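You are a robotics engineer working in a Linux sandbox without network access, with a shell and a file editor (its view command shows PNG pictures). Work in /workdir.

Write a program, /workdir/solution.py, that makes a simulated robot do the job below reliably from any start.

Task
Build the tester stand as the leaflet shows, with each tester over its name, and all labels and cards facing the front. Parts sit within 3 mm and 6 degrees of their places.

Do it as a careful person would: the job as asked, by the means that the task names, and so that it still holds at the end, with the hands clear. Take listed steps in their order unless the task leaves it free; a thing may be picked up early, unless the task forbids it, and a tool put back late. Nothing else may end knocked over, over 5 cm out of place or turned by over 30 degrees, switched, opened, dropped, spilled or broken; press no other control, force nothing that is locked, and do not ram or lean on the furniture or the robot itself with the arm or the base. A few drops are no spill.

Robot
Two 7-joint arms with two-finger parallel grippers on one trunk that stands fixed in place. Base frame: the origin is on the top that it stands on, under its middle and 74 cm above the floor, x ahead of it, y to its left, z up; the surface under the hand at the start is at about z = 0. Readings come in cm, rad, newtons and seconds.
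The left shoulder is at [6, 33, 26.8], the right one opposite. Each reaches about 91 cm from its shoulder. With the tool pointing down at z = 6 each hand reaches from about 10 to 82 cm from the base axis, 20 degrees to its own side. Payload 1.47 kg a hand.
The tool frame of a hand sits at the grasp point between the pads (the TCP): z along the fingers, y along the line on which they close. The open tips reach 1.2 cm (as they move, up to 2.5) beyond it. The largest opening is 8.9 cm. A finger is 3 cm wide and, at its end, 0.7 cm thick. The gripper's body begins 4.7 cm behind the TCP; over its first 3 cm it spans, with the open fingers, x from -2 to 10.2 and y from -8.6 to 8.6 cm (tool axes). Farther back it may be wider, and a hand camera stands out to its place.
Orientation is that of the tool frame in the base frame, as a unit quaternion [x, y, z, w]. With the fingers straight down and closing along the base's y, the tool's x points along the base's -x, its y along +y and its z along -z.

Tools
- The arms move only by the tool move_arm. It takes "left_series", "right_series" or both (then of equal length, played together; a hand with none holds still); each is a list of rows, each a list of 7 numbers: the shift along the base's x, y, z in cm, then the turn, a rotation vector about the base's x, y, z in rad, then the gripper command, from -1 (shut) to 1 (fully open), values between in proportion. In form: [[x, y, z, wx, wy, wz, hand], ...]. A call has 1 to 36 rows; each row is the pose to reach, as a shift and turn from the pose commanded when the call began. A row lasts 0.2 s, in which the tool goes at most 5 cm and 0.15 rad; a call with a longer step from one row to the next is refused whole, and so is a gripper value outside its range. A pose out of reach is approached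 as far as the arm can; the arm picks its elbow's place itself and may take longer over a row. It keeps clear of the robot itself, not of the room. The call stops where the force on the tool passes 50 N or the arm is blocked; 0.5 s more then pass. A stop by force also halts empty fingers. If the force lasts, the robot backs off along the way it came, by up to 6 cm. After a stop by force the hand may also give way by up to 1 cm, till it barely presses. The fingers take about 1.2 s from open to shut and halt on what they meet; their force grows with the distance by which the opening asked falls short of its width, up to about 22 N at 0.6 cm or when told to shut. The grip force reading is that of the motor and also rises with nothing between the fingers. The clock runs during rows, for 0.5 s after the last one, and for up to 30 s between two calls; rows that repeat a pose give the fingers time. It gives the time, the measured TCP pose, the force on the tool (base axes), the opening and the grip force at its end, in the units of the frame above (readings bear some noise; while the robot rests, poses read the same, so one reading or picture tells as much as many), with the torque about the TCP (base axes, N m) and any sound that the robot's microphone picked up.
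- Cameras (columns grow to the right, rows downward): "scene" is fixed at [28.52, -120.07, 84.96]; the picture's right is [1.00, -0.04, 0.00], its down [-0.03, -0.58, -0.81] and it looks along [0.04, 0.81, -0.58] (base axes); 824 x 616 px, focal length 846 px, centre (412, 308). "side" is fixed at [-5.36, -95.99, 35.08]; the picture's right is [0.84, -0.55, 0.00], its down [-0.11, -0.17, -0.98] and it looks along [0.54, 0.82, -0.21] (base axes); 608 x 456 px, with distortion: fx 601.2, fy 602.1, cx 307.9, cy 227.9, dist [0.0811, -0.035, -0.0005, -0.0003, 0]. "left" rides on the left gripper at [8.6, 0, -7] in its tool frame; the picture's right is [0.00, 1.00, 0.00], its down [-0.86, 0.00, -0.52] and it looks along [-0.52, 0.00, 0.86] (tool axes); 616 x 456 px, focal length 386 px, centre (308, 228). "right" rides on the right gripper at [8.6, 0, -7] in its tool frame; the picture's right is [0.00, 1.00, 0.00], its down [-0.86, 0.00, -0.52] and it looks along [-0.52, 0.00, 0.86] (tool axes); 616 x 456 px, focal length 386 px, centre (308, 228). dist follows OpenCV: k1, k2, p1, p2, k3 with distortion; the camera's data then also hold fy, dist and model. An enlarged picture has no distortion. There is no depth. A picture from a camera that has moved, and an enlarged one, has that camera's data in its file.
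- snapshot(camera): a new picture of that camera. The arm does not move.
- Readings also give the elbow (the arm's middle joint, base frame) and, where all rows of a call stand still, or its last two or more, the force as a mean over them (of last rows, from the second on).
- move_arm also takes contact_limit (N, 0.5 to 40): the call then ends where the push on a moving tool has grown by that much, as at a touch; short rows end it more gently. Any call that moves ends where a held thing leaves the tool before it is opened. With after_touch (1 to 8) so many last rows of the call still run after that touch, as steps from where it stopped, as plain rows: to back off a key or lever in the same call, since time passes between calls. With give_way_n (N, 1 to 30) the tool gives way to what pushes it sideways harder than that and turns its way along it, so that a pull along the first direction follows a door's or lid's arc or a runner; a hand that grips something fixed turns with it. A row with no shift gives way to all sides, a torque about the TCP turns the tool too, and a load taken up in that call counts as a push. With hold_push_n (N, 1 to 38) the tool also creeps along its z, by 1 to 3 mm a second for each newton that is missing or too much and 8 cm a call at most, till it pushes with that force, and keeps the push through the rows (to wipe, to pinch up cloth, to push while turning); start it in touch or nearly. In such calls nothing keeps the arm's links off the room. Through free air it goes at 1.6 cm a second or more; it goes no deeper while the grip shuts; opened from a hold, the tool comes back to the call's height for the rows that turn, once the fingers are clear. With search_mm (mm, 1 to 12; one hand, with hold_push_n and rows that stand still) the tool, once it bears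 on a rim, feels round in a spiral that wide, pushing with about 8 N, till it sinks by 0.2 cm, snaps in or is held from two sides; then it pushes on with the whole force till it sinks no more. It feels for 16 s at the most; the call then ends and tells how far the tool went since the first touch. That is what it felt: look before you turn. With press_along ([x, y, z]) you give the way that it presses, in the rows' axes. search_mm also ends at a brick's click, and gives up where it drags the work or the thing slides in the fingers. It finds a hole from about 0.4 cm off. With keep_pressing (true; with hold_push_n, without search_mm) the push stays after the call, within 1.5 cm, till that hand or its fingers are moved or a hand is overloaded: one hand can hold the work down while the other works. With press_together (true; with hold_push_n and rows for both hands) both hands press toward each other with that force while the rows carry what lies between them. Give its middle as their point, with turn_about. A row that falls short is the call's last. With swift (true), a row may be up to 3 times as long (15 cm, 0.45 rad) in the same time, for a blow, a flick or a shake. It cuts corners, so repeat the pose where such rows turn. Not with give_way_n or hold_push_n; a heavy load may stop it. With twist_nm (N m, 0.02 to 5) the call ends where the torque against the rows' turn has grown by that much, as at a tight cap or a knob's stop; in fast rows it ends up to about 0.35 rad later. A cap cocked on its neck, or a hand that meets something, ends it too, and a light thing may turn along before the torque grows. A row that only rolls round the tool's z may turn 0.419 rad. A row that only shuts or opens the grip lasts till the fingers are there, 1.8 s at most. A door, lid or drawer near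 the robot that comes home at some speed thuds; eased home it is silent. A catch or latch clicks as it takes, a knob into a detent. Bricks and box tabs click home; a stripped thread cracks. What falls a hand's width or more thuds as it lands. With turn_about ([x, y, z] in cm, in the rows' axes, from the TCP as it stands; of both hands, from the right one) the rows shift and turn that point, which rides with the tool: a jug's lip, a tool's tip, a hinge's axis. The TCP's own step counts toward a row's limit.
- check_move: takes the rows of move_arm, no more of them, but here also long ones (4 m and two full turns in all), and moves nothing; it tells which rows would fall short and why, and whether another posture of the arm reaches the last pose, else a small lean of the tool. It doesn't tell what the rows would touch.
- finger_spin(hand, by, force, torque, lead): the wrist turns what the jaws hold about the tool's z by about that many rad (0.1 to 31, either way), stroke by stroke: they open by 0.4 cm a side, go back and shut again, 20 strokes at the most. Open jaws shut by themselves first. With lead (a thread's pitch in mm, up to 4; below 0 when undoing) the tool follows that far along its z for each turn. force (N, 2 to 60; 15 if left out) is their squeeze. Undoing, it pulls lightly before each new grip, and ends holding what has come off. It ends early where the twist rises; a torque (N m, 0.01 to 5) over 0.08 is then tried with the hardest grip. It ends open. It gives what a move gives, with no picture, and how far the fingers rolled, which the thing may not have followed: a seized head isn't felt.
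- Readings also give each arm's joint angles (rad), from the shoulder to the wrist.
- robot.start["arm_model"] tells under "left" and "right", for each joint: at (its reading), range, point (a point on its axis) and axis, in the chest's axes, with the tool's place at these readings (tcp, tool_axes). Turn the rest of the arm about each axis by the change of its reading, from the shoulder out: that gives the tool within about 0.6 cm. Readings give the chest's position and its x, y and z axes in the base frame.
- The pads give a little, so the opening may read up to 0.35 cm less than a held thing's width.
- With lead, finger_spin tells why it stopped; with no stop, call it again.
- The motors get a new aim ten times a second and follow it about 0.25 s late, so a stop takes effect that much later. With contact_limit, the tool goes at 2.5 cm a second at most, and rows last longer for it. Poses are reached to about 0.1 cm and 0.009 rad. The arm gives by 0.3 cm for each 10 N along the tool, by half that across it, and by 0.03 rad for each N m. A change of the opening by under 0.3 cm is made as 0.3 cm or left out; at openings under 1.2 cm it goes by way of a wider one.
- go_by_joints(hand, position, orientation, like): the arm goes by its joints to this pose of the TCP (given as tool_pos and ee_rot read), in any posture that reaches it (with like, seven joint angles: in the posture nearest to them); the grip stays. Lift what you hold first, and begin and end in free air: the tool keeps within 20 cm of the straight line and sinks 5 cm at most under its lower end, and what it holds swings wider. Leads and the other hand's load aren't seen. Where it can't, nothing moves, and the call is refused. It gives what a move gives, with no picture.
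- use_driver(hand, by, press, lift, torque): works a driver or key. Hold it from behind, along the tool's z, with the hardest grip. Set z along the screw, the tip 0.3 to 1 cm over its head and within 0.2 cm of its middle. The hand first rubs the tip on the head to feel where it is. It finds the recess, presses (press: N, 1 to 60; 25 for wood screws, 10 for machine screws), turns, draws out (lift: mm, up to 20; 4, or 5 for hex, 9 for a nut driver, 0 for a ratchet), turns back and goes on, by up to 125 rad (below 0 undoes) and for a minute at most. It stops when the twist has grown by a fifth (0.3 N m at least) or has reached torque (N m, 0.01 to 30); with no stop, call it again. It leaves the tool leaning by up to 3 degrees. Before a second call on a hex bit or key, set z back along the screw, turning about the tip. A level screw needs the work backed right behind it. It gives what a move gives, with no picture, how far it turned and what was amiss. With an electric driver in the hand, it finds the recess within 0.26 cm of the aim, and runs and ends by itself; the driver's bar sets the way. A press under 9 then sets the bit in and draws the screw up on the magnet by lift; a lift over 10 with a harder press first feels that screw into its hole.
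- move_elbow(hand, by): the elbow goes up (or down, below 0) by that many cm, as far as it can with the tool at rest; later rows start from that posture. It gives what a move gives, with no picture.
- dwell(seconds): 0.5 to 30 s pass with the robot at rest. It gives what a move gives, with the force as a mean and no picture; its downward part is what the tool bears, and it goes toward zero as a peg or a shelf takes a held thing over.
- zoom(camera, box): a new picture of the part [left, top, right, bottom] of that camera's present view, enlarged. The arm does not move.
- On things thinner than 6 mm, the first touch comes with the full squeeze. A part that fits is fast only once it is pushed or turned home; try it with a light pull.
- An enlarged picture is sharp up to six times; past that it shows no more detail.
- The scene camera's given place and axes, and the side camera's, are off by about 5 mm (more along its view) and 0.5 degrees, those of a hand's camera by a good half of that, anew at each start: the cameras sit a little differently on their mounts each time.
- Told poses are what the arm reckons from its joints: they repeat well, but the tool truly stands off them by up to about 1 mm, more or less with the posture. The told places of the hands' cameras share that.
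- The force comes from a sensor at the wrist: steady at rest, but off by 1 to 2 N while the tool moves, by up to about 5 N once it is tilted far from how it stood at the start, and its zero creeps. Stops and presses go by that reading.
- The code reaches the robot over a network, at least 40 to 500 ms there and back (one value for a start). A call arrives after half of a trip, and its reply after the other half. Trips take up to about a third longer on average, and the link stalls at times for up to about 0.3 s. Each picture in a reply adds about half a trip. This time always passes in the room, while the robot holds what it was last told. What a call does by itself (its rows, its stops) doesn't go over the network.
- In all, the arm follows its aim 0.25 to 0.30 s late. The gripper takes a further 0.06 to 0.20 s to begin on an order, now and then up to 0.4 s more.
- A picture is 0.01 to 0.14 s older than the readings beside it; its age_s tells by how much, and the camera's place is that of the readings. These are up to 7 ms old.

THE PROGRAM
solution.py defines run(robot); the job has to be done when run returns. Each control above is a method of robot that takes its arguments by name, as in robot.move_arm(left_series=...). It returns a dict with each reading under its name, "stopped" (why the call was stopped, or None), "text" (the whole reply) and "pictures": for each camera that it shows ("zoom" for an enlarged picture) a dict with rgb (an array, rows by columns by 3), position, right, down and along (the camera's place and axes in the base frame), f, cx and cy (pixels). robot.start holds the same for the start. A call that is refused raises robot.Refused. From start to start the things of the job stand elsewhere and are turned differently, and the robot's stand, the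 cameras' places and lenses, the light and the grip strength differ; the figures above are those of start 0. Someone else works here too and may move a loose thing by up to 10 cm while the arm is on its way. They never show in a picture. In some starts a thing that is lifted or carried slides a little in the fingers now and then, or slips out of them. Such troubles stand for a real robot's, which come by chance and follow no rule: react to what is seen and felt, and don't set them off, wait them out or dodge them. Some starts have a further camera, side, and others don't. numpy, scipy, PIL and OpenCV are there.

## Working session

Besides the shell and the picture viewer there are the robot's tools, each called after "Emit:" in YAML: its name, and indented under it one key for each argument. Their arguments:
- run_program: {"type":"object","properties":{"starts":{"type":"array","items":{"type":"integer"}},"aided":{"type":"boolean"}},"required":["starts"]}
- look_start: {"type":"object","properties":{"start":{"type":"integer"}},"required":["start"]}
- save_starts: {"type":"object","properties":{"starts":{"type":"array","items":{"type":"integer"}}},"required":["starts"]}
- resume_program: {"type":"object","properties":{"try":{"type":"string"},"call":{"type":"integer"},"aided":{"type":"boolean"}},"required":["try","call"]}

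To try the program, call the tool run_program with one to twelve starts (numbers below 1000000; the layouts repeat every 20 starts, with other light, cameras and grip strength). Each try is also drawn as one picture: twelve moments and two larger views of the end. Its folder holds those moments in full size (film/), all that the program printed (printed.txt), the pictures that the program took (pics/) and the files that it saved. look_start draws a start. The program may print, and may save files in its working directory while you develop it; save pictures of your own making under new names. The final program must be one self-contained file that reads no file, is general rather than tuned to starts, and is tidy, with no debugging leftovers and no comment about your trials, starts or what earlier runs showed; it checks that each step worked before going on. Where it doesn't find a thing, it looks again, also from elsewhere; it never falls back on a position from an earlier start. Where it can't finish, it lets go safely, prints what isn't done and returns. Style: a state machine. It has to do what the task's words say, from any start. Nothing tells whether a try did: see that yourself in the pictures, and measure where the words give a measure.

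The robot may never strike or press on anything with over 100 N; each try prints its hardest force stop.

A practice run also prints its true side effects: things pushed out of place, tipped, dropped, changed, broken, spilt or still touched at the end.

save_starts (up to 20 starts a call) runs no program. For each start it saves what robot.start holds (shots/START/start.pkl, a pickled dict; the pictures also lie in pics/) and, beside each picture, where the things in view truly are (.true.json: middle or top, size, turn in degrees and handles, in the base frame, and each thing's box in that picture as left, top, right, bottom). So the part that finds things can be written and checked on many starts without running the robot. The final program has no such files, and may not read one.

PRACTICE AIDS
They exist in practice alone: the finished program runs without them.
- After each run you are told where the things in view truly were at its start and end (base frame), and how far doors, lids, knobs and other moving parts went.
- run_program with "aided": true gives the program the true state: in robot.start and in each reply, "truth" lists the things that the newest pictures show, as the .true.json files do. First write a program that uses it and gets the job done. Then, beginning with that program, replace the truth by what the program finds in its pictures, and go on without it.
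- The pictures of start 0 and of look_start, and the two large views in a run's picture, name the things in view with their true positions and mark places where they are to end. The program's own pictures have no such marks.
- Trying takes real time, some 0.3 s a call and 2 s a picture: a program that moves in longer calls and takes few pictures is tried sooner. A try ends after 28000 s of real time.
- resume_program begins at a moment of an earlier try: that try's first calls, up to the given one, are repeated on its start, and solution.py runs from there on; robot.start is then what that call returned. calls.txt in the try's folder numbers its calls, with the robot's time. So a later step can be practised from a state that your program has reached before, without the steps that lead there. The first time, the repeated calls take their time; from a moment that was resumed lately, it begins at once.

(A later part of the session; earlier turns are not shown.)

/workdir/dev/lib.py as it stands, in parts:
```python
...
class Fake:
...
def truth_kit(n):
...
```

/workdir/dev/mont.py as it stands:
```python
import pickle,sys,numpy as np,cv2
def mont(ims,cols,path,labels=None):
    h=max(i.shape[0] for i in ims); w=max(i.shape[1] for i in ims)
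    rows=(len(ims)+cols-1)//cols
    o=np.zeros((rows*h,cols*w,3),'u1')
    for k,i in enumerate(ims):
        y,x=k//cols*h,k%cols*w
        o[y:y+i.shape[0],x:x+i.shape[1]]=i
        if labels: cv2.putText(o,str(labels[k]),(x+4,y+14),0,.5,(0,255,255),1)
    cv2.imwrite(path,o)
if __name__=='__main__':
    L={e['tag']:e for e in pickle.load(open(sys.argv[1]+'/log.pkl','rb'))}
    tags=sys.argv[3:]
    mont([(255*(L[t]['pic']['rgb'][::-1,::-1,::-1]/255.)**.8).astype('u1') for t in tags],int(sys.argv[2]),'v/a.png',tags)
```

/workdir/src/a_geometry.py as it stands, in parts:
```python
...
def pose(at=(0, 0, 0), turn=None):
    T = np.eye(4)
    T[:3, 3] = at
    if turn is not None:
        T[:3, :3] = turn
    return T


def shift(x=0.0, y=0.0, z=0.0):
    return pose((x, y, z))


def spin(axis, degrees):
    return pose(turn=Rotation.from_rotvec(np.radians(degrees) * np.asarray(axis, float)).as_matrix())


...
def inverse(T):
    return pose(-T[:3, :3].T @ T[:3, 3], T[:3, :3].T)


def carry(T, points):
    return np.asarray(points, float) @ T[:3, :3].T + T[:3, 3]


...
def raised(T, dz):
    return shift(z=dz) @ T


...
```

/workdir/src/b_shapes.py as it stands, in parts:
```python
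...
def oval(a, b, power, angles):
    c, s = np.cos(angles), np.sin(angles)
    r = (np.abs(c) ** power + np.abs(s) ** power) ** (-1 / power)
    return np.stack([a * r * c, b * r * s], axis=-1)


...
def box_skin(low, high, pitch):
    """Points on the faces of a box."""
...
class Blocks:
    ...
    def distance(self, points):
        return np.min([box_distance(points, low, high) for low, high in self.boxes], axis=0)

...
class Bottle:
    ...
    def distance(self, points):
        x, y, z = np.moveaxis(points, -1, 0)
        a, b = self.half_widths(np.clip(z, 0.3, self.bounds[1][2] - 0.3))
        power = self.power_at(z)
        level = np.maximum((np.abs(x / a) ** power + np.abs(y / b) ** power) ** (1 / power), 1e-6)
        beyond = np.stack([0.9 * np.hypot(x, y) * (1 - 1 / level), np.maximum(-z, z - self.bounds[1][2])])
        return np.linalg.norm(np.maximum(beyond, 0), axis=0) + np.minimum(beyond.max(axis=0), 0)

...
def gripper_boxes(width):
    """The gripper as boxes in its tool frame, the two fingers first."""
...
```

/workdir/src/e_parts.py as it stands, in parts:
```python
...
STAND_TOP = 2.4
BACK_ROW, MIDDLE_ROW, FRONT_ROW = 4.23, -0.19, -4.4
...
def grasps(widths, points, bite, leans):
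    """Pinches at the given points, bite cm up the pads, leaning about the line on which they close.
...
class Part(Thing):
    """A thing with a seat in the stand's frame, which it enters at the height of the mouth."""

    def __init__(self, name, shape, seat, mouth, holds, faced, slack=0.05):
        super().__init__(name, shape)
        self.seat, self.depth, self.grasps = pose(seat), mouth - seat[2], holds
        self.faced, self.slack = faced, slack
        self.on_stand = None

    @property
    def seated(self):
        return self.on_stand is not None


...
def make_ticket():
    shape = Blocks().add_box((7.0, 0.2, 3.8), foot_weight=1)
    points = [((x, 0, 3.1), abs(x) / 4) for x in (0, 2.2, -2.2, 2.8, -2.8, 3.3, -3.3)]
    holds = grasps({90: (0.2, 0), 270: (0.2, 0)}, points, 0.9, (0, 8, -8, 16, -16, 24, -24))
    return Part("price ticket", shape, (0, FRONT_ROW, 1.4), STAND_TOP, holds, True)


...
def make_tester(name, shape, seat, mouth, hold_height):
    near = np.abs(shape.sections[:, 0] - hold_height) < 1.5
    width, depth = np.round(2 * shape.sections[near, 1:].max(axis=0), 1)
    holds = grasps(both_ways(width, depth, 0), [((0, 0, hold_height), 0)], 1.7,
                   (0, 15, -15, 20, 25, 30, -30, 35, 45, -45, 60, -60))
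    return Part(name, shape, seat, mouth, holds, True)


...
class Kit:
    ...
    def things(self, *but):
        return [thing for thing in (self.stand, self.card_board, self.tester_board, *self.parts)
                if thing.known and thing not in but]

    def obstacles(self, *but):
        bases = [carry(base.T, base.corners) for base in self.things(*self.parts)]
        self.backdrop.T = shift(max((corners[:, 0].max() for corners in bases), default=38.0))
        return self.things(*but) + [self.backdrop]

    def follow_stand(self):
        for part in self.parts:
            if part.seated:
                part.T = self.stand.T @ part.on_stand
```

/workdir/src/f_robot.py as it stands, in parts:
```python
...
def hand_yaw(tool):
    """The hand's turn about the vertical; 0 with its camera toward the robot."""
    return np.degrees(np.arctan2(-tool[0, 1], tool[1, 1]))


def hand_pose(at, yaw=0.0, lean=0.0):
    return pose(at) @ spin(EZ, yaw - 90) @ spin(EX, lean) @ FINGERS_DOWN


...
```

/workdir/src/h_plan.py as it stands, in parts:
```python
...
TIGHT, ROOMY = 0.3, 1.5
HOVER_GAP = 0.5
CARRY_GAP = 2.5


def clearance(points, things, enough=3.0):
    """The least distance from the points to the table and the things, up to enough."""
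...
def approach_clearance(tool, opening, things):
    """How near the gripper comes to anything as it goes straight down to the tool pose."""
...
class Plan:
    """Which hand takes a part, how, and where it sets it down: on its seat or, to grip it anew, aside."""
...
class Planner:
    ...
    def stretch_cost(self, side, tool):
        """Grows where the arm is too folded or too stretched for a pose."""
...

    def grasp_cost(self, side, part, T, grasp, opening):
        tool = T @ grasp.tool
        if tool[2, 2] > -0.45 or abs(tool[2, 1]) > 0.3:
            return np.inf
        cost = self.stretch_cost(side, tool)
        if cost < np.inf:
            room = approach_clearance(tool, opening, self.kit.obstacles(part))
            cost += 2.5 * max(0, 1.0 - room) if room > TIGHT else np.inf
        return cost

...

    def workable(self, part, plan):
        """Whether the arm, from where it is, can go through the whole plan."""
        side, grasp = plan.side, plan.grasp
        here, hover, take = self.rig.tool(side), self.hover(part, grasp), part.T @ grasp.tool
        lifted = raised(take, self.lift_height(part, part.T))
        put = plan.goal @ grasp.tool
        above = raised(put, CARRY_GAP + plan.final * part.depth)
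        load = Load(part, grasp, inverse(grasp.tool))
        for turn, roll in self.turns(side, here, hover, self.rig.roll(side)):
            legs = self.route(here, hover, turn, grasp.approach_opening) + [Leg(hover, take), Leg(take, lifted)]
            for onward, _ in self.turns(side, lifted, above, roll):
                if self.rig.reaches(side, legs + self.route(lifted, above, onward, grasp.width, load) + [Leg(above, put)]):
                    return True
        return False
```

```bash
cd /workdir && cat > dev/t2.py <<'E'
from lib import *
kit=Kit(); kit.stand.T=pose((27,0,0))@spin(EZ,-90); kit.stand.known=True
def detail(tool,w,things):
    best=(9,)
    for i,(lo,hi) in enumerate(gripper_boxes(w)):
        pts=carry(tool,box_skin(lo,hi,.35))
        for t in things:
            for lift in (0,1.5,3,5,7.5,10):
                c=clearance(pts+EZ*lift,[t])
                if c<best[0]: best=(round(c,2),i,t.name,lift)
    return best
for part in kit.parts:
    if part.name in sys.argv[1:]:
        print(part.name)
        for g in part.grasps:
            tool=kit.stand.T@part.seat@g.tool
            c=approach_clearance(tool,g.release_opening,kit.things(part))
            if c>float(os.environ.get('C',-.5)): print('  w',g.width,'yaw %.0f'%hand_yaw(tool),'lean %.0f'%np.degrees(np.arcsin(-tool[2,0])),'at',g.tool[:3,3],'c %.2f'%c,detail(tool,g.release_opening,kit.things(part)))
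    part.known=True; part.on_stand=part.seat; kit.follow_stand()
print([(i,lo.round(1).tolist(),hi.round(1).tolist()) for i,(lo,hi) in enumerate(gripper_boxes(1.2)) if i%2==0 or i>29])
E
C=-0.2 python3 dev/t2.py 'price ticket' 'foot talc' 'hand lotion' plinth 'night lotion'
```

```text
plinth
  w 5.8 yaw 0 lean -0 at [0.   0.   3.49] c -0.08 (np.float64(-0.06), 34, 'header card', 0)
  w 5.8 yaw 0 lean 15 at [ 0.   -0.31  3.45] c 0.67 (np.float64(0.67), 1, 'stand', 0)
  w 5.8 yaw 0 lean -15 at [0.   0.31 3.45] c -0.14 (np.float64(-0.15), 33, 'header card', 0)
  w 5.8 yaw 0 lean 22 at [ 0.   -0.45  3.4 ] c 0.52 (np.float64(0.52), 0, 'stand', 0)
  w 5.8 yaw 0 lean 30 at [ 0.   -0.6   3.33] c 0.37 (np.float64(0.37), 0, 'stand', 0)
  w 5.8 yaw 0 lean -30 at [0.   0.6  3.33] c -0.13 (np.float64(-0.15), 32, 'header card', 0)
  w 5.8 yaw 0 lean 45 at [ 0.   -0.84  3.14] c 0.17 (np.float64(0.17), 1, 'stand', 0)
  w 5.8 yaw 0 lean -45 at [0.   0.84 3.14] c -0.14 (np.float64(-0.14), 30, 'header card', 10)
  w 5.8 yaw 0 lean -0 at [0.   0.   3.89] c -0.08 (np.float64(-0.06), 34, 'header card', 0)
  w 5.8 yaw 0 lean 15 at [ 0.   -0.31  3.85] c 1.07 (np.float64(1.07), 1, 'stand', 0)
  w 5.8 yaw 0 lean -15 at [0.   0.31 3.85] c -0.14 (np.float64(-0.15), 33, 'header card', 0)
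  w 5.8 yaw 0 lean 22 at [ 0.   -0.45  3.8 ] c 0.92 (np.float64(0.92), 0, 'stand', 0)
  w 5.8 yaw 0 lean 30 at [ 0.   -0.6   3.73] c 0.77 (np.float64(0.77), 0, 'stand', 0)
  w 5.8 yaw 0 lean -30 at [0.   0.6  3.73] c -0.13 (np.float64(-0.15), 32, 'header card', 0)
  w 5.8 yaw 0 lean 45 at [ 0.   -0.84  3.54] c 0.57 (np.float64(0.57), 1, 'stand', 0)
  w 5.8 yaw 0 lean -45 at [0.   0.84 3.54] c -0.14 (np.float64(-0.14), 30, 'header card', 10)
  w 5.8 yaw -180 lean -0 at [0.   0.   3.49] c 0.10 (np.float64(-0.06), 35, 'header card', 5)
  w 5.8 yaw -180 lean 15 at [0.   0.31 3.45] c -0.15 (np.float64(-0.15), 30, 'header card', 0)
  w 5.8 yaw -180 lean -15 at [-0.   -0.31  3.45] c -0.11 (np.float64(-0.15), 35, 'header card', 0)
  w 5.8 yaw -180 lean 22 at [0.   0.45 3.4 ] c -0.14 (np.float64(-0.14), 33, 'header card', 1.5)
  w 5.8 yaw -180 lean 30 at [0.   0.6  3.33] c -0.14 (np.float64(-0.14), 32, 'header card', 1.5)
  w 5.8 yaw -180 lean -30 at [-0.   -0.6   3.33] c -0.15 (np.float64(-0.15), 36, 'header card', 0)
  w 5.8 yaw -180 lean 45 at [0.   0.84 3.14] c -0.14 (np.float64(-0.15), 34, 'header card', 0)
  w 5.8 yaw -180 lean -45 at [-0.   -0.84  3.14] c 0.17 (np.float64(0.17), 1, 'stand', 0)
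  w 5.8 yaw -180 lean -0 at [0.   0.   3.89] c 0.10 (np.float64(-0.06), 35, 'header card', 3)
  w 5.8 yaw -180 lean 15 at [0.   0.31 3.85] c -0.15 (np.float64(-0.15), 30, 'header card', 0)
  w 5.8 yaw -180 lean -15 at [-0.   -0.31  3.85] c -0.10 (np.float64(-0.15), 35, 'header card', 0)
  w 5.8 yaw -180 lean 22 at [0.   0.45 3.8 ] c -0.14 (np.float64(-0.14), 33, 'header card', 0)
  w 5.8 yaw -180 lean 30 at [0.   0.6  3.73] c -0.14 (np.float64(-0.14), 32, 'header card', 1.5)
  w 5.8 yaw -180 lean -30 at [-0.   -0.6   3.73] c -0.15 (np.float64(-0.15), 36, 'header card', 0)
  w 5.8 yaw -180 lean 45 at [0.   0.84 3.54] c -0.14 (np.float64(-0.15), 34, 'header card', 0)
  w 5.8 yaw -180 lean -45 at [-0.   -0.84  3.54] c 0.57 (np.float64(0.57), 1, 'stand', 0)
  w 4.4 yaw 90 lean -0 at [0.   0.   3.72] c -0.15 (np.float64(-0.15), 30, 'header card', 0)
  w 4.4 yaw 90 lean 15 at [ 0.37 -0.    3.68] c -0.15 (np.float64(-0.15), 30, 'header card', 0)
  w 4.4 yaw 90 lean -15 at [-0.37  0.    3.68] c -0.15 (np.float64(-0.15), 30, 'header card', 0)
  w 4.4 yaw 90 lean 22 at [ 0.53 -0.    3.62] c -0.15 (np.float64(-0.15), 30, 'header card', 0)
  w 4.4 yaw 90 lean 30 at [ 0.71 -0.    3.53] c -0.15 (np.float64(-0.15), 30, 'header card', 0)
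  w 4.4 yaw 90 lean -30 at [-0.71  0.    3.53] c -0.15 (np.float64(-0.15), 30, 'header card', 0)
  w 4.4 yaw 90 lean 45 at [ 1.01 -0.    3.31] c -0.17 (np.float64(-0.17), 32, 'right post', 0)
  w 4.4 yaw 90 lean -45 at [-1.01  0.    3.31] c -0.19 (np.float64(-0.19), 32, 'left post', 0)
  w 4.4 yaw 90 lean -0 at [0.   0.   4.12] c -0.15 (np.float64(-0.15), 30, 'header card', 0)
  w 4.4 yaw 90 lean 15 at [ 0.37 -0.    4.08] c -0.15 (np.float64(-0.15), 30, 'header card', 0)
  w 4.4 yaw 90 lean -15 at [-0.37  0.    4.08] c -0.15 (np.float64(-0.15), 30, 'header card', 0)
  w 4.4 yaw 90 lean 22 at [ 0.53 -0.    4.02] c -0.15 (np.float64(-0.15), 30, 'header card', 0)
  w 4.4 yaw 90 lean 30 at [ 0.71 -0.    3.93] c -0.15 (np.float64(-0.15), 30, 'header card', 0)
  w 4.4 yaw 90 lean -30 at [-0.71  0.    3.93] c -0.15 (np.float64(-0.15), 30, 'header card', 0)
  w 4.4 yaw 90 lean 45 at [ 1.01 -0.    3.71] c -0.17 (np.float64(-0.17), 32, 'right post', 0)
  w 4.4 yaw 90 lean -45 at [-1.01  0.    3.71] c -0.19 (np.float64(-0.19), 32, 'left post', 0)
  w 4.4 yaw -90 lean -0 at [0.   0.   3.72] c -0.15 (np.float64(-0.15), 30, 'header card', 0)
  w 4.4 yaw -90 lean 15 at [-0.37  0.    3.68] c -0.15 (np.float64(-0.15), 30, 'header card', 0)
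  w 4.4 yaw -90 lean -15 at [ 0.37 -0.    3.68] c -0.15 (np.float64(-0.15), 30, 'header card', 0)
  w 4.4 yaw -90 lean 22 at [-0.53  0.    3.62] c -0.15 (np.float64(-0.15), 30, 'header card', 0)
  w 4.4 yaw -90 lean 30 at [-0.71  0.    3.53] c -0.15 (np.float64(-0.15), 30, 'header card', 0)
  w 4.4 yaw -90 lean -30 at [ 0.71 -0.    3.53] c -0.15 (np.float64(-0.15), 30, 'header card', 0)
  w 4.4 yaw -90 lean 45 at [-1.01  0.    3.31] c -0.17 (np.float64(-0.17), 32, 'left post', 0)
  w 4.4 yaw -90 lean -45 at [ 1.01 -0.    3.31] c -0.19 (np.float64(-0.19), 32, 'right post', 0)
  w 4.4 yaw -90 lean -0 at [0.   0.   4.12] c -0.15 (np.float64(-0.15), 30, 'header card', 0)
  w 4.4 yaw -90 lean 15 at [-0.37  0.    4.08] c -0.15 (np.float64(-0.15), 30, 'header card', 0)
  w 4.4 yaw -90 lean -15 at [ 0.37 -0.    4.08] c -0.15 (np.float64(-0.15), 30, 'header card', 0)
  w 4.4 yaw -90 lean 22 at [-0.53  0.    4.02] c -0.15 (np.float64(-0.15), 30, 'header card', 0)
  w 4.4 yaw -90 lean 30 at [-0.71  0.    3.93] c -0.15 (np.float64(-0.15), 30, 'header card', 0)
  w 4.4 yaw -90 lean -30 at [ 0.71 -0.    3.93] c -0.15 (np.float64(-0.15), 30, 'header card', 0)
  w 4.4 yaw -90 lean 45 at [-1.01  0.    3.71] c -0.17 (np.float64(-0.17), 32, 'left post', 0)
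  w 4.4 yaw -90 lean -45 at [ 1.01 -0.    3.71] c -0.19 (np.float64(-0.19), 32, 'right post', 0)
night lotion
  w 4.0 yaw 0 lean -0 at [0.   0.   6.97] c -0.08 (np.float64(-0.06), 34, 'header card', 0)
  w 4.0 yaw 0 lean 15 at [ 0.   -0.17  6.95] c 1.39 (np.float64(1.39), 34, 'header card', 0)
  w 4.0 yaw 0 lean -15 at [0.   0.17 6.95] c -0.10 (np.float64(-0.14), 33, 'header card', 0)
  w 4.0 yaw 0 lean 20 at [ 0.   -0.23  6.93] c 2.29 (np.float64(2.29), 34, 'header card', 0)
  w 4.0 yaw 0 lean 25 at [ 0.   -0.28  6.91] c 2.25 (np.float64(2.25), 1, 'header card', 10)
  w 4.0 yaw 0 lean 30 at [ 0.   -0.34  6.88] c 2.19 (np.float64(2.19), 1, 'header card', 10)
  w 4.0 yaw 0 lean -30 at [0.   0.34 6.88] c -0.15 (np.float64(-0.15), 22, 'header card', 0)
  w 4.0 yaw 0 lean 35 at [ 0.   -0.39  6.85] c 2.14 (np.float64(2.14), 0, 'header card', 0)
  w 4.0 yaw 0 lean 45 at [ 0.   -0.48  6.78] c 2.10 (np.float64(2.1), 0, 'header card', 0)
  w 4.0 yaw 0 lean -45 at [0.   0.48 6.78] c -0.14 (np.float64(-0.14), 23, 'header card', 3)
  w 4.0 yaw 0 lean 60 at [ 0.   -0.58  6.64] c 2.16 (np.float64(2.16), 0, 'header card', 0)
  w 4.0 yaw 0 lean -60 at [0.   0.58 6.64] c -0.15 (np.float64(-0.15), 4, 'header card', 0)
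  w 4.0 yaw -180 lean -0 at [0.   0.   6.97] c 0.29 (np.float64(0.27), 35, 'header card', 0)
  w 4.0 yaw -180 lean 15 at [0.   0.17 6.95] c -0.14 (np.float64(-0.15), 30, 'header card', 0)
  w 4.0 yaw -180 lean -15 at [-0.   -0.17  6.95] c 1.35 (np.float64(1.35), 36, 'header card', 0)
  w 4.0 yaw -180 lean 20 at [0.   0.23 6.93] c -0.13 (np.float64(-0.15), 33, 'header card', 0)
  w 4.0 yaw -180 lean 25 at [0.   0.28 6.91] c -0.15 (np.float64(-0.15), 31, 'header card', 0)
  w 4.0 yaw -180 lean 30 at [0.   0.34 6.88] c -0.14 (np.float64(-0.15), 22, 'header card', 0)
  w 4.0 yaw -180 lean -30 at [-0.   -0.34  6.88] c 1.18 (np.float64(1.17), 36, 'header card', 0)
  w 4.0 yaw -180 lean 35 at [0.   0.39 6.85] c -0.15 (np.float64(-0.14), 30, 'header card', 1.5)
  w 4.0 yaw -180 lean 45 at [0.   0.48 6.78] c -0.14 (np.float64(-0.14), 23, 'header card', 3)
  w 4.0 yaw -180 lean -45 at [-0.   -0.48  6.78] c 2.10 (np.float64(2.1), 0, 'header card', 0)
  w 4.0 yaw -180 lean 60 at [0.   0.58 6.64] c -0.15 (np.float64(-0.15), 4, 'header card', 0)
  w 4.0 yaw -180 lean -60 at [-0.   -0.58  6.64] c 2.16 (np.float64(2.16), 0, 'header card', 0)
  w 2.5 yaw 90 lean -0 at [0.   0.   7.08] c -0.15 (np.float64(-0.15), 30, 'header card', 0)
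  w 2.5 yaw 90 lean 15 at [ 0.2  -0.    7.06] c -0.15 (np.float64(-0.15), 30, 'header card', 0)
  w 2.5 yaw 90 lean -15 at [-0.2   0.    7.06] c -0.15 (np.float64(-0.15), 30, 'header card', 0)
  w 2.5 yaw 90 lean 20 at [ 0.27 -0.    7.04] c -0.15 (np.float64(-0.15), 30, 'header card', 0)
  w 2.5 yaw 90 lean 25 at [ 0.33 -0.    7.01] c -0.15 (np.float64(-0.15), 30, 'header card', 0)
  w 2.5 yaw 90 lean 30 at [ 0.39 -0.    6.98] c -0.15 (np.float64(-0.15), 30, 'header card', 0)
  w 2.5 yaw 90 lean -30 at [-0.39  0.    6.98] c -0.15 (np.float64(-0.15), 30, 'header card', 0)
  w 2.5 yaw 90 lean 35 at [ 0.45 -0.    6.94] c -0.15 (np.float64(-0.15), 30, 'header card', 0)
  w 2.5 yaw 90 lean 45 at [ 0.55 -0.    6.85] c -0.15 (np.float64(-0.15), 30, 'header card', 0)
  w 2.5 yaw 90 lean -45 at [-0.55  0.    6.85] c -0.15 (np.float64(-0.15), 30, 'header card', 0)
  w 2.5 yaw 90 lean 60 at [ 0.68 -0.    6.69] c -0.15 (np.float64(-0.15), 30, 'header card', 0)
  w 2.5 yaw 90 lean -60 at [-0.68  0.    6.69] c -0.15 (np.float64(-0.15), 30, 'header card', 0)
  w 2.5 yaw -90 lean -0 at [0.   0.   7.08] c -0.15 (np.float64(-0.15), 30, 'header card', 0)
  w 2.5 yaw -90 lean 15 at [-0.2   0.    7.06] c -0.15 (np.float64(-0.15), 30, 'header card', 0)
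  w 2.5 yaw -90 lean -15 at [ 0.2  -0.    7.06] c -0.15 (np.float64(-0.15), 30, 'header card', 0)
  w 2.5 yaw -90 lean 20 at [-0.27  0.    7.04] c -0.15 (np.float64(-0.15), 30, 'header card', 0)
  w 2.5 yaw -90 lean 25 at [-0.33  0.    7.01] c -0.15 (np.float64(-0.15), 30, 'header card', 0)
  w 2.5 yaw -90 lean 30 at [-0.39  0.    6.98] c -0.15 (np.float64(-0.15), 30, 'header card', 0)
  w 2.5 yaw -90 lean -30 at [ 0.39 -0.    6.98] c -0.15 (np.float64(-0.15), 30, 'header card', 0)
  w 2.5 yaw -90 lean 35 at [-0.45  0.    6.94] c -0.15 (np.float64(-0.15), 30, 'header card', 0)
  w 2.5 yaw -90 lean 45 at [-0.55  0.    6.85] c -0.15 (np.float64(-0.15), 30, 'header card', 0)
  w 2.5 yaw -90 lean -45 at [ 0.55 -0.    6.85] c -0.15 (np.float64(-0.15), 30, 'header card', 0)
  w 2.5 yaw -90 lean 60 at [-0.68  0.    6.69] c -0.15 (np.float64(-0.15), 30, 'header card', 0)
  w 2.5 yaw -90 lean -60 at [ 0.68 -0.    6.69] c -0.15 (np.float64(-0.15), 30, 'header card', 0)
foot talc
  w 4.1 yaw 0 lean 20 at [ 0.   -0.23  7.92] c 0.06 (np.float64(0.06), 14, 'night lotion', 0)
  w 4.1 yaw 0 lean 25 at [ 0.   -0.28  7.9 ] c 0.39 (np.float64(0.39), 14, 'night lotion', 0)
  w 4.1 yaw 0 lean 30 at [ 0.   -0.33  7.87] c 0.53 (np.float64(0.53), 10, 'night lotion', 0)
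  w 4.1 yaw 0 lean -30 at [0.   0.33 7.87] c -0.14 (np.float64(-0.15), 22, 'header card', 0)
  w 4.1 yaw 0 lean 35 at [ 0.   -0.38  7.84] c 0.70 (np.float64(0.7), 8, 'night lotion', 0)
  w 4.1 yaw 0 lean 45 at [ 0.   -0.47  7.77] c 1.02 (np.float64(1.02), 8, 'night lotion', 0)
  w 4.1 yaw 0 lean -45 at [0.   0.47 7.77] c -0.15 (np.float64(-0.21), 5, 'right post', 0)
  w 4.1 yaw 0 lean 60 at [ 0.   -0.57  7.63] c 1.22 (np.float64(1.22), 2, 'night lotion', 1.5)
  w 4.1 yaw 0 lean -60 at [0.   0.57 7.63] c -0.20 (np.float64(-0.21), 5, 'right post', 0)
  w 4.1 yaw -180 lean 20 at [0.   0.23 7.92] c -0.13 (np.float64(-0.14), 33, 'header card', 1.5)
  w 4.1 yaw -180 lean 25 at [0.   0.28 7.9 ] c -0.15 (np.float64(-0.15), 31, 'header card', 0)
  w 4.1 yaw -180 lean 30 at [0.   0.33 7.87] c -0.15 (np.float64(-0.15), 23, 'header card', 0)
  w 4.1 yaw -180 lean -30 at [-0.   -0.33  7.87] c 0.12 (np.float64(-0.13), 36, 'header card', 0)
  w 4.1 yaw -180 lean 35 at [0.   0.38 7.84] c -0.15 (np.float64(-0.15), 21, 'header card', 0)
  w 4.1 yaw -180 lean 45 at [0.   0.47 7.77] c -0.15 (np.float64(-0.21), 4, 'right post', 0)
  w 4.1 yaw -180 lean -45 at [-0.   -0.47  7.77] c 1.02 (np.float64(1.02), 9, 'night lotion', 0)
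  w 4.1 yaw -180 lean 60 at [0.   0.57 7.63] c -0.20 (np.float64(-0.21), 4, 'right post', 0)
  w 4.1 yaw -180 lean -60 at [-0.   -0.57  7.63] c 1.22 (np.float64(1.22), 3, 'night lotion', 1.5)
  w 2.6 yaw 90 lean -0 at [0.   0.   8.08] c -0.15 (np.float64(-0.15), 30, 'header card', 0)
  w 2.6 yaw 90 lean 15 at [ 0.2  -0.    8.05] c -0.15 (np.float64(-0.15), 30, 'header card', 0)
  w 2.6 yaw 90 lean -15 at [-0.2   0.    8.05] c -0.15 (np.float64(-0.15), 30, 'header card', 0)
  w 2.6 yaw 90 lean 20 at [ 0.27 -0.    8.03] c -0.15 (np.float64(-0.15), 30, 'header card', 0)
  w 2.6 yaw 90 lean 25 at [ 0.33 -0.    8.01] c -0.15 (np.float64(-0.15), 30, 'header card', 0)
  w 2.6 yaw 90 lean 30 at [ 0.39 -0.    7.97] c -0.15 (np.float64(-0.15), 30, 'header card', 0)
  w 2.6 yaw 90 lean -30 at [-0.39  0.    7.97] c -0.15 (np.float64(-0.15), 30, 'header card', 0)
  w 2.6 yaw 90 lean 35 at [ 0.45 -0.    7.94] c -0.08 (np.float64(-0.17), 9, 'right post', 0)
  w 2.6 yaw 90 lean 45 at [ 0.55 -0.    7.85] c -0.05 (np.float64(-0.17), 9, 'right post', 0)
  w 2.6 yaw 90 lean 60 at [ 0.67 -0.    7.69] c -0.05 (np.float64(-0.17), 9, 'right post', 0)
  w 2.6 yaw -90 lean -0 at [0.   0.   8.08] c -0.15 (np.float64(-0.15), 30, 'header card', 0)
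  w 2.6 yaw -90 lean 15 at [-0.2   0.    8.05] c -0.15 (np.float64(-0.15), 30, 'header card', 0)
  w 2.6 yaw -90 lean -15 at [ 0.2  -0.    8.05] c -0.15 (np.float64(-0.15), 30, 'header card', 0)
  w 2.6 yaw -90 lean 20 at [-0.27  0.    8.03] c -0.15 (np.float64(-0.15), 30, 'header card', 0)
  w 2.6 yaw -90 lean 25 at [-0.33  0.    8.01] c -0.15 (np.float64(-0.15), 30, 'header card', 0)
  w 2.6 yaw -90 lean -30 at [ 0.39 -0.    7.97] c -0.15 (np.float64(-0.15), 30, 'header card', 0)
  w 2.6 yaw -90 lean -45 at [ 0.55 -0.    7.85] c -0.05 (np.float64(-0.17), 8, 'right post', 0)
  w 2.6 yaw -90 lean -60 at [ 0.67 -0.    7.69] c -0.05 (np.float64(-0.17), 8, 'right post', 0)
hand lotion
  w 3.9 yaw 0 lean 15 at [ 0.   -0.18  8.26] c -0.18 (np.float64(-0.18), 15, 'night lotion', 0)
  w 3.9 yaw 0 lean -15 at [0.   0.18 8.26] c -0.18 (np.float64(-0.18), 15, 'night lotion', 0)
  w 3.9 yaw 0 lean 20 at [ 0.   -0.23  8.24] c 0.10 (np.float64(0.1), 15, 'night lotion', 0)
  w 3.9 yaw 0 lean 25 at [ 0.   -0.29  8.22] c 0.42 (np.float64(0.42), 15, 'night lotion', 0)
  w 3.9 yaw 0 lean 30 at [ 0.   -0.34  8.19] c 0.74 (np.float64(0.74), 9, 'night lotion', 0)
  w 3.9 yaw 0 lean -30 at [0.   0.34 8.19] c -0.15 (np.float64(-0.15), 30, 'header card', 0)
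  w 3.9 yaw 0 lean 35 at [ 0.   -0.39  8.16] c 0.83 (np.float64(0.83), 9, 'night lotion', 0)
  w 3.9 yaw 0 lean 45 at [ 0.   -0.48  8.08] c 1.10 (np.float64(1.1), 9, 'night lotion', 0)
  w 3.9 yaw 0 lean -45 at [0.   0.48 8.08] c -0.14 (np.float64(-0.15), 23, 'header card', 0)
  w 3.9 yaw 0 lean 60 at [ 0.   -0.59  7.94] c 1.31 (np.float64(1.31), 3, 'night lotion', 0)
  w 3.9 yaw 0 lean -60 at [0.   0.59 7.94] c -0.19 (np.float64(-0.24), 4, 'left post', 0)
  w 3.9 yaw -180 lean 15 at [0.   0.18 8.26] c -0.18 (np.float64(-0.18), 14, 'night lotion', 0)
  w 3.9 yaw -180 lean -15 at [-0.   -0.18  8.26] c -0.18 (np.float64(-0.18), 14, 'night lotion', 0)
  w 3.9 yaw -180 lean 20 at [0.   0.23 8.24] c -0.13 (np.float64(-0.15), 33, 'header card', 0)
  w 3.9 yaw -180 lean 25 at [0.   0.29 8.22] c -0.14 (np.float64(-0.14), 31, 'header card', 3)
  w 3.9 yaw -180 lean 30 at [0.   0.34 8.19] c -0.14 (np.float64(-0.15), 30, 'header card', 0)
  w 3.9 yaw -180 lean -30 at [-0.   -0.34  8.19] c 0.18 (np.float64(0.13), 36, 'header card', 0)
  w 3.9 yaw -180 lean 35 at [0.   0.39 8.16] c -0.15 (np.float64(-0.15), 30, 'header card', 0)
  w 3.9 yaw -180 lean 45 at [0.   0.48 8.08] c -0.14 (np.float64(-0.15), 22, 'header card', 0)
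  w 3.9 yaw -180 lean -45 at [-0.   -0.48  8.08] c 1.10 (np.float64(1.1), 8, 'night lotion', 0)
  w 3.9 yaw -180 lean 60 at [0.   0.59 7.94] c -0.19 (np.float64(-0.24), 5, 'left post', 0)
  w 3.9 yaw -180 lean -60 at [-0.   -0.59  7.94] c 1.31 (np.float64(1.31), 2, 'night lotion', 0)
  w 2.0 yaw 90 lean -0 at [0.  0.  8.4] c -0.15 (np.float64(-0.15), 30, 'header card', 0)
  w 2.0 yaw 90 lean 15 at [ 0.21 -0.    8.37] c -0.15 (np.float64(-0.15), 30, 'header card', 0)
  w 2.0 yaw 90 lean -15 at [-0.21  0.    8.37] c -0.15 (np.float64(-0.15), 30, 'header card', 0)
  w 2.0 yaw 90 lean 20 at [ 0.27 -0.    8.35] c -0.15 (np.float64(-0.15), 30, 'header card', 0)
  w 2.0 yaw 90 lean 25 at [ 0.34 -0.    8.32] c -0.15 (np.float64(-0.15), 30, 'header card', 0)
  w 2.0 yaw 90 lean -30 at [-0.4   0.    8.29] c -0.15 (np.float64(-0.15), 30, 'header card', 0)
  w 2.0 yaw 90 lean -45 at [-0.56  0.    8.16] c -0.15 (np.float64(-0.15), 9, 'left post', 0)
  w 2.0 yaw 90 lean -60 at [-0.69  0.    8.  ] c -0.15 (np.float64(-0.15), 9, 'left post', 0)
  w 2.0 yaw -90 lean -0 at [0.  0.  8.4] c -0.15 (np.float64(-0.15), 30, 'header card', 0)
  w 2.0 yaw -90 lean 15 at [-0.21  0.    8.37] c -0.15 (np.float64(-0.15), 30, 'header card', 0)
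  w 2.0 yaw -90 lean -15 at [ 0.21 -0.    8.37] c -0.15 (np.float64(-0.15), 30, 'header card', 0)
  w 2.0 yaw -90 lean 20 at [-0.27  0.    8.35] c -0.15 (np.float64(-0.15), 30, 'header card', 0)
  w 2.0 yaw -90 lean 25 at [-0.34  0.    8.32] c -0.15 (np.float64(-0.15), 30, 'header card', 0)
  w 2.0 yaw -90 lean 30 at [-0.4   0.    8.29] c -0.15 (np.float64(-0.15), 30, 'header card', 0)
  w 2.0 yaw -90 lean -30 at [ 0.4  -0.    8.29] c -0.15 (np.float64(-0.15), 30, 'header card', 0)
  w 2.0 yaw -90 lean 35 at [-0.46  0.    8.25] c -0.08 (np.float64(-0.08), 10, 'header card', 0)
  w 2.0 yaw -90 lean 45 at [-0.56  0.    8.16] c -0.15 (np.float64(-0.15), 8, 'left post', 0)
  w 2.0 yaw -90 lean 60 at [-0.69  0.    8.  ] c -0.15 (np.float64(-0.15), 8, 'left post', 0)
price ticket
  w 0.2 yaw 90 lean 16 at [ 2.63 -0.    4.59] c 0.04 (np.float64(0.04), 30, 'night lotion', 0)
  w 0.2 yaw 90 lean 16 at [ 3.23 -0.    4.59] c 0.11 (np.float64(0.11), 3, 'plinth', 0)
  w 0.2 yaw 90 lean 8 at [ 3.52 -0.    4.64] c 0.11 (np.float64(0.11), 3, 'plinth', 0)
  w 0.2 yaw 90 lean 16 at [ 3.73 -0.    4.59] c -0.20 (np.float64(-0.24), 15, 'foot talc', 0)
  w 0.2 yaw -90 lean -24 at [ 2.83 -0.    4.52] c -0.17 (np.float64(-0.17), 30, 'foot talc', 0)
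  w 0.2 yaw -90 lean -16 at [ 3.73 -0.    4.59] c -0.20 (np.float64(-0.24), 14, 'foot talc', 0)
[(0, [-1.5, 0.6, -1.6], [1.5, 1.2, 2.5]), (2, [-0.8, 0.6, -1.6], [0.8, 1.9, 1.7]), (4, [-1.4, 0.6, -4.8], [1.4, 2.2, -1.6]), (6, [-0.8, 1.2, -2.7], [0.8, 2.3, -1.6]), (8, [-0.8, 1.9, -3.1], [0.8, 3.0, -2.0]), (10, [-0.8, 2.6, -3.6], [0.8, 3.7, -2.5]), (12, [-0.8, 3.2, -4.0], [0.8, 4.3, -2.9]), (14, [-0.8, 3.9, -4.5], [0.8, 5.0, -3.4]), (16, [-0.8, 4.5, -5.0], [0.8, 5.6, -3.9]), (18, [-0.8, 4.5, -5.0], [0.8, 5.6, -3.9]), (20, [-0.8, 4.3, -5.8], [0.8, 5.4, -4.7]), (22, [-0.8, 4.1, -6.6], [0.8, 5.2, -5.5]), (24, [-0.8, 3.9, -7.4], [0.8, 5.0, -6.3]), (26, [-0.8, 3.7, -8.2], [0.8, 4.8, -7.1]), (28, [-0.8, 3.4, -9.0], [0.8, 4.6, -8.0]), (30, [-2.0, -5.1, -8.2], [3.0, 5.1, -4.7]), (31, [-2.6, -3.5, -8.2], [3.3, 3.5, -6.5]), (32, [-2.8, -5.1, -15.0], [3.2, 5.1, -8.2]), (33, [-3.7, -3.7, -26.0], [3.7, 3.7, -8.2]), (34, [-5.5, -1.7, -11.9], [-3.2, 1.7, -8.2]), (35, [3.5, -0.6, -12.8], [8.2, 0.6, -9.0]), (36, [8.2, -1.3, -10.0], [10.9, 1.3, -6.5])]
```

```bash
cd /workdir && python3 dev/mont.py runs/006_start0 2 gx_1.3 gy && python3 -c "
import cv2
a=cv2.imread('v/a.png'); h,w=a.shape[:2]
o=cv2.hconcat([a[::-1,:w//2][:,::-1],a[::-1,w//2:][:,::-1]]); cv2.imwrite('v/a.png',o)"
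```

```text
(no output)
```

View /workdir/v/a.png

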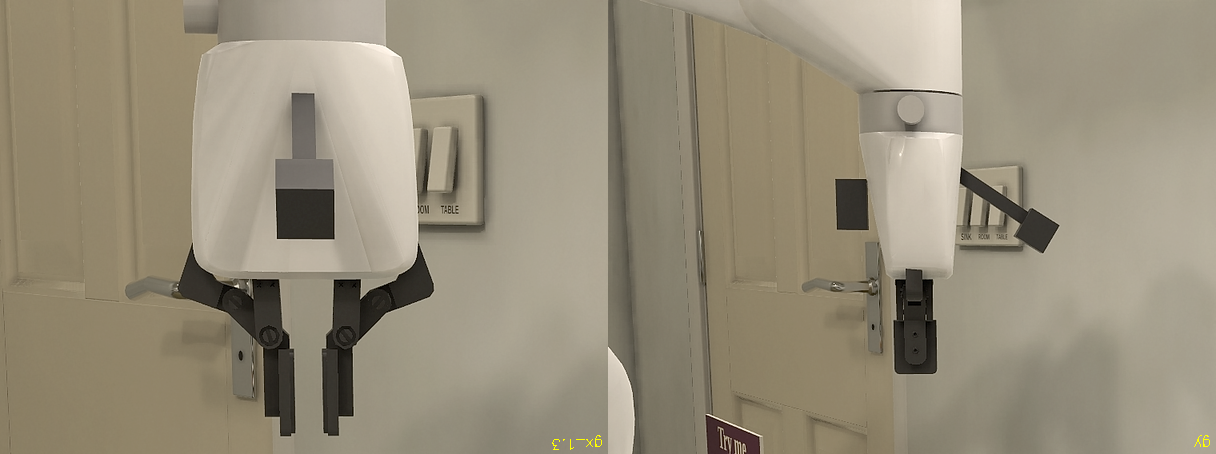

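```bash
cd /workdir && python3 - <<'E'
p='src/h_plan.py'; s=open(p).read()
a=s.index('    def grasp_cost(self'); b=s.index('    def workable(')
s=s[:a]+'''    def grasp_costs(self, part, T, grasp, opening):
        """For each hand, how awkward it is to hold a part at a pose and to come and go there."""
        tool = T @ grasp.tool
        costs = np.array([self.stretch_cost(side, tool) for side in SIDES])
        if tool[2, 2] > -0.45 or abs(tool[2, 1]) > 0.3 or costs.min() == np.inf:
            return costs + np.inf
        room = approach_clearance(tool, opening, self.kit.obstacles(part))
        return costs + (2.5 * max(0, 1.0 - room) if room > TIGHT else np.inf)

    def seats(self, part):
        seat = self.kit.stand.T @ part.seat
        return [seat] if part.faced else [seat, seat @ spin(EZ, 180)]

    def endings(self, part):
        """The grasps with which a part can be seated: each with the seat and the costs for both hands."""
        found = []
        for grasp, seat in itertools.product(part.grasps, self.seats(part)):
            costs = self.grasp_costs(part, raised(seat, part.drop), grasp, grasp.release_opening)
            if costs.min() < np.inf:
                found.append((grasp, seat, costs + grasp.cost + 0.5 * max(0, (seat @ grasp.tool)[0, 0] + 0.5)))
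        return sorted(found, key=lambda ending: ending[2].min())

    def free_spots(self, part):
        """Level places, on the boards or the table, with room around them."""
        kit, spots = self.kit, []
        places = [kit.stand.T @ shift(x, y) for x in (-6, 0, 6) for y in (-10.5, 10.0)]
        if kit.tester_board.known:
            places += [kit.tester_board.T @ shift(x, y, 0.6) for x in (-5.5, 0, 5.5) for y in (-5, -2, 1, 4.5)]
        if kit.card_board.known:
            places.append(kit.card_board.T @ shift(z=0.8))
        for place in places:
            above = place[:3, 3] + EZ * np.array([[4.0], [1.0]])
            things = [thing for thing in kit.obstacles(part) if abs(thing.T[2, 3] + thing.rim - place[2, 3]) > 0.3]
            room = min(thing.shape.distance(carry(inverse(thing.T), above)).min() for thing in things)
            if room > part.radius + 0.7:
                spots.append((min(room, 7) - self.stretch_cost("right", hand_pose(above[0], 0, 20)) / 9, place[:3, 3]))
        return [at for _, at in sorted(spots, key=lambda spot: -spot[0])]

    def direct_plans(self, part, endings):
        return [Plan(side, grasp, seat, True, cost) for grasp, seat, put in endings
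                for side, cost in zip(SIDES, put + self.grasp_costs(part, part.T, grasp, grasp.approach_opening))]

    def relay_plans(self, part, endings):
        """Plans that stand a part somewhere from where a hand can take it to its seat."""
        takes = [(grasp, grasp.cost + self.grasp_costs(part, part.T, grasp, grasp.approach_opening))
                 for grasp in part.grasps]
        takes = sorted((take for take in takes if take[1].min() < np.inf), key=lambda take: take[1].min())
        stops = []
        for at, turn in itertools.product(self.free_spots(part) if takes else [], (0, -45, 45, -90, 90)):
            goal = pose(at) @ spin(EZ, turn - 90)
            after = min(((put + self.grasp_costs(part, goal, grasp, grasp.approach_opening)).min()
                         for grasp, _, put in endings[:5]), default=np.inf)
            stops.append((after + abs(turn) / 180, goal))
        stops = sorted((stop for stop in stops if stop[0] < np.inf), key=lambda stop: stop[0])
        return [Plan(side, grasp, goal, False, RELAY_COST + after + cost / 2)
                for (after, goal), (grasp, take) in itertools.product(stops[:12], takes[:12])
                for side, cost in zip(SIDES, take + self.grasp_costs(part, goal, grasp, grasp.release_opening))]

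    def plans(self, part):
        """All ways to get a part to its seat or nearer to it, the best first."""
        endings = self.endings(part)
        plans = self.direct_plans(part, endings)
        bias = {side: 0.3 * (np.sign(self.rig.shoulder[side][1]) != np.sign(part.T[1, 3])) for side in SIDES}

        def ranked(limit):
            return sorted((plan for plan in plans if plan.cost < limit), key=lambda plan: plan.cost + bias[plan.side])

        limit = RELAY_COST + 1 + min((put.min() for _, _, put in endings), default=0)
        yield from ranked(limit)[:6]
        plans = [plan for plan in plans if plan.cost >= limit] + self.relay_plans(part, endings)
        yield from ranked(np.inf)[:25]

'''+s[b:]
s=s.replace("put = plan.goal @ grasp.tool\n        above = raised(put, CARRY_GAP + plan.final * part.depth)","put = raised(plan.goal, plan.final * part.drop) @ grasp.tool\n        above = raised(plan.goal, CARRY_GAP + plan.final * part.depth) @ grasp.tool")
s=s.replace("CARRY_GAP = 2.5\n","CARRY_GAP = 2.5\nRELAY_COST = 2.0\n")
s=s.replace('''            above = place[:3, 3] + EZ * np.array([[4.0], [1.0]])
            things = [thing for thing in kit.obstacles(part) if abs(thing.T[2, 3] + thing.rim - place[2, 3]) > 0.3]
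            room = min(thing.shape.distance(carry(inverse(thing.T), above)).min() for thing in things)
            if room > part.radius + 0.7:
                spots.append((min(room, 7) - self.stretch_cost("right", hand_pose(above[0], 0, 20)) / 9, place[:3, 3]))
        return [at for _, at in sorted(spots, key=lambda spot: -spot[0])]
''','''            radius = np.hypot(*part.corners[0, :2]) + 0.8
            disc = np.vstack([oval(r, r, 2, np.arange(16) * np.pi / 8) for r in (radius / 2, radius)])
            if clearance(carry(place, np.c_[disc, np.full(len(disc), 0.4)]), kit.obstacles(part)) > 0.3:
                spots.append(place[:3, 3])
        return spots
''')
s=s.replace("places += [kit.tester_board.T @ shift(x, y, 0.6) for x in (-5.5, 0, 5.5) for y in (-5, -2, 1, 4.5)]","places += [kit.tester_board.T @ shift(x, y, 0.6) for x in (-5.5, 0, 5.5) for y in (-4.5, 0, 4.5)]")
open(p,'w').write(s)
p='src/e_parts.py'; s=open(p).read()
s=s.replace('''    """A thing with a seat in the stand's frame, which it enters at the height of the mouth."""

    def __init__(self, name, shape, seat, mouth, holds, faced, slack=0.05):''','''    """A thing with a seat in the stand's frame, which it enters at the height of the mouth.

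    It has to be within slack of its line to enter, and is let go drop above its seat.
    """

    def __init__(self, name, shape, seat, mouth, holds, faced, slack=0.05, drop=0.0):''')
s=s.replace("self.faced, self.slack = faced, slack","self.faced, self.slack, self.drop = faced, slack, drop")
s=s.replace('''    points = [((x, 0, 3.1), abs(x) / 4) for x in (0, 2.2, -2.2, 2.8, -2.8, 3.3, -3.3)]
    holds = grasps({90: (0.2, 0), 270: (0.2, 0)}, points, 0.9, (0, 8, -8, 16, -16, 24, -24))
    return Part("price ticket", shape, (0, FRONT_ROW, 1.4), STAND_TOP, holds, True)''','''    points = [((x, 0, 3.3), abs(x) / 4) for x in (2.0, -2.0, 2.4, -2.4, 2.8, -2.8)]
    holds = grasps({90: (0.2, 0), 270: (0.2, 0)}, points, 0.6, (12, -12, 18, -18, 24, -24, 30, -30))
    return Part("price ticket", shape, (0, FRONT_ROW, 1.4), STAND_TOP, holds, True, drop=0.5)''')
s=s.replace("(0, 15, -15, 20, 25, 30, -30, 35, 45, -45, 60, -60))","(0, 15, -15, 20, 25, 30, -30, 35, -38, 45, -45, 60, -60))")
open(p,'w').write(s)
E
cat > dev/t1.py <<'E'
from lib import *
rig=Rig(Fake(0))
for n in map(int,sys.argv[1:]):
    kit=truth_kit(n); pl=Planner(rig,kit); o=[]; t=time.time()
    for part in kit.parts:
        while part.known:
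            p=next(pl.plans(part),None)
            if p is None: o.append(part.name+' NONE'); break
            g=p.grasp.tool; tk=part.T@g; pt=p.goal@g
            o.append('%s %s%.1f %.0f>%.0f/%.0f'%(part.name[:7],p.side[0].upper(),p.cost,hand_yaw(tk),hand_yaw(pt),np.degrees(np.arcsin(-g[2,0])))+('' if p.final else ' relay(%.0f,%.0f)'%tuple(p.goal[:2,3])))
            if p.final: break
            part.T=p.goal
        part.known=True; part.on_stand=part.seat; kit.follow_stand()
    print(n,'%.0fs'%(time.time()-t),' | '.join(o),flush=True)
E
(timeout 500 python3 dev/t1.py 0 1 2 3 4 5 6 7 8 9 > v/o1.txt &  timeout 500 python3 dev/t1.py 10 11 12 13 14 15 16 17 18 19 > v/o2.txt; wait); cat v/o1.txt v/o2.txt
```

```text
0 3s right p L0.1 -3>2/-0 | left po L0.3 -3>2/-0 | header  L0.2 -93>-88/-0 | plinth R0.7 -89>2/15 | night l R1.1 0>2/15 | foot ta L1.6 0>2/35 | hand lo L3.1 0>2/25 | price t R2.8 87>92/12
1 6s right p L0.1 4>-7/-0 | left po R0.5 -176>-7/-0 | header  L0.2 94>83/-0 | plinth L0.7 -85>-7/15 | night l L2.5 0>-7/15 | foot ta R4.9 -141>90/-0 relay(31,-23) | foot ta L2.0 0>-7/30 | hand lo L2.2 -105>-7/30 | price t L3.4 94>83/12
2 4s right p L0.3 3>-5/-0 | left po L0.4 3>-5/-0 | header  L0.2 93>85/-0 | plinth R1.0 -94>-5/22 | night l L0.4 11>-5/15 | foot ta L1.1 11>-5/45 | hand lo L3.7 11>-5/25 | price t R2.8 93>85/12
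3 10s right p R0.0 -6>-3/-0 | left po L1.3 174>-3/-0 | header  L0.2 84>87/-0 | plinth R2.0 175>-3/22 | night l L0.5 0>-3/15 | foot ta R4.7 -34>90/-0 relay(31,-22) | foot ta L1.9 0>-3/30 | hand lo L3.6 -90>-135/-0 relay(16,7) | hand lo R1.3 -45>-3/35 | price t R2.8 84>87/12
4 5s right p L0.2 0>12/-0 | left po R0.8 0>12/-0 | header  L0.1 -90>-78/-0 | night l L1.3 -4>12/15 | foot ta L1.2 -4>12/45 | hand lo R5.3 -4>0/-38 relay(25,-21) | hand lo L2.8 0>12/25 | price t R3.4 90>102/12
5 9s right p R0.9 0>1/-0 | left po L1.5 0>1/-0 | header  L0.2 -90>-89/-0 | plinth R0.7 -58>1/15 | night l R1.1 -3>-179/-15 | foot ta R2.1 5>1/25 | hand lo R3.5 5>0/-15 relay(30,-6) | hand lo R1.3 0>1/35 | price t R5.5 -90>-90/-18 relay(13,19) | price t R2.8 90>91/12
6 7s right p R0.0 0>-7/-0 | left po R1.2 -180>-7/-0 | header  L0.4 90>83/-0 | plinth NONE | night l L1.6 -180>173/-15 | foot talc NONE | hand lo R5.4 0>-90/-45 relay(26,-29) | hand lo R1.9 -90>-7/45 | price t R3.2 90>83/12
7 5s right p R0.0 0>11/-0 | left po L1.3 0>11/-0 | header  L0.2 -90>-79/-0 | plinth L0.7 -88>11/15 | night l R1.5 88>11/15 | foot ta L1.6 -8>11/35 | hand lo L3.6 172>135/-0 relay(30,-18) | hand lo R1.4 -45>11/30 | price t R2.9 90>101/12
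8 6s right p L0.2 2>2/-0 | left po L2.2 92>-88/-45 | header  L0.2 -88>-88/-0 | plinth L0.7 -23>2/15 | night l R2.4 137>90/-0 relay(23,14) | night l R0.4 0>2/15 | foot ta L1.1 -1>2/45 | hand lo R1.3 168>2/35 | price t R2.8 92>92/12
9 7s right p R0.0 -2>-7/-0 | left po L1.3 -2>-7/-0 | header  L0.2 88>83/-0 | plinth L1.5 41>-7/15 | night l L0.8 -1>-7/15 | foot ta L2.1 -1>-7/25 | hand lo L3.9 -91>-135/-0 relay(15,8) | hand lo R1.3 -45>-7/35 | price t R2.8 88>83/12
10 7s right p L0.0 -179>-3/-0 | left po L0.3 1>-3/-0 | header  L0.2 91>87/-0 | plinth L0.7 -89>-3/15 | night l R0.4 -76>-3/15 | foot ta R3.3 83>-3/35 | hand lo R3.5 0>0/-15 relay(31,20) | hand lo R1.3 0>-3/35 | price t L2.8 91>87/12
11 5s right p L0.0 0>14/-0 | left po R0.5 0>14/-0 | header  L0.1 -90>-76/-0 | plinth L1.4 34>14/15 | night l R0.4 135>14/15 | foot ta L1.9 15>14/30 | hand lo R5.1 15>0/-30 relay(29,-23) | hand lo L2.7 0>14/25 | price t L3.6 90>104/12
12 7s right p L0.0 0>1/-0 | left po L0.3 0>1/-0 | header  L0.2 -90>-89/-0 | plinth R2.6 -85>1/30 | night l R0.8 68>1/15 | foot ta L1.1 -7>1/45 | hand lo R3.4 173>-180/20 relay(32,-21) | hand lo L1.1 0>1/45 | price t L2.8 90>91/12
13 6s right p R0.0 -1>-2/-0 | left po L2.5 -91>88/45 | header  L0.2 89>88/-0 | plinth R0.7 -116>-2/15 | night l L0.6 -6>-2/20 | foot ta R2.7 -52>-2/35 | hand lo R3.9 169>135/25 relay(26,-17) | hand lo R1.3 -45>-2/35 | price t R2.8 89>88/12
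14 3s right p R0.0 174>-10/-0 | left po L1.3 -6>-10/-0 | header  L0.2 84>80/-0 | plinth L0.7 -34>-10/15 | night l L1.1 11>-10/15 | foot ta L2.2 11>-10/25 | hand lo L2.0 -46>-10/30 | price t R2.7 84>80/12
15 4s right p L0.0 0>4/-0 | left po R0.0 0>4/-0 | header  L0.2 -90>-86/-0 | plinth L0.7 -135>4/15 | night l R1.3 57>4/15 | foot ta L2.3 1>4/30 | hand lo R1.5 -135>4/30 | price t L3.1 90>94/12
16 4s right p L0.1 0>11/-0 | left po L0.3 0>11/-0 | header  L0.2 -90>-79/-0 | plinth R0.9 -75>11/15 | night l L0.4 0>11/15 | foot ta R2.0 -45>-169/-45 | hand lo R1.4 169>11/30 | price t R2.9 90>101/12
17 7s right p R0.0 -1>6/-0 | left po L1.3 -1>6/-0 | header  L0.2 -91>-84/-0 | plinth L0.7 -26>6/15 | night l L0.4 -31>6/15 | foot ta R4.2 -103>90/-0 relay(29,-18) | foot ta L2.2 0>6/25 | hand lo L4.6 -179>135/-0 relay(29,-18) | hand lo R2.2 -45>6/30 | price t R4.5 89>96/12
18 5s right p L0.0 -2>5/-0 | left po L0.4 -2>5/-0 | header  L0.2 -92>-85/-0 | plinth R3.1 1>-90/-15 relay(18,2) | plinth L0.7 -180>5/15 | night l R1.0 4>5/15 | foot ta L1.1 4>5/45 | hand lo L4.0 4>5/25 | price t R2.9 88>95/12
19 3s right p R0.0 0>4/-0 | left po L1.3 0>4/-0 | header  L0.2 -90>-86/-0 | plinth L0.7 -65>4/15 | night l L1.1 2>4/15 | foot ta L1.3 2>4/45 | hand lo R1.7 -118>4/35 | price t R2.9 90>94/12
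```

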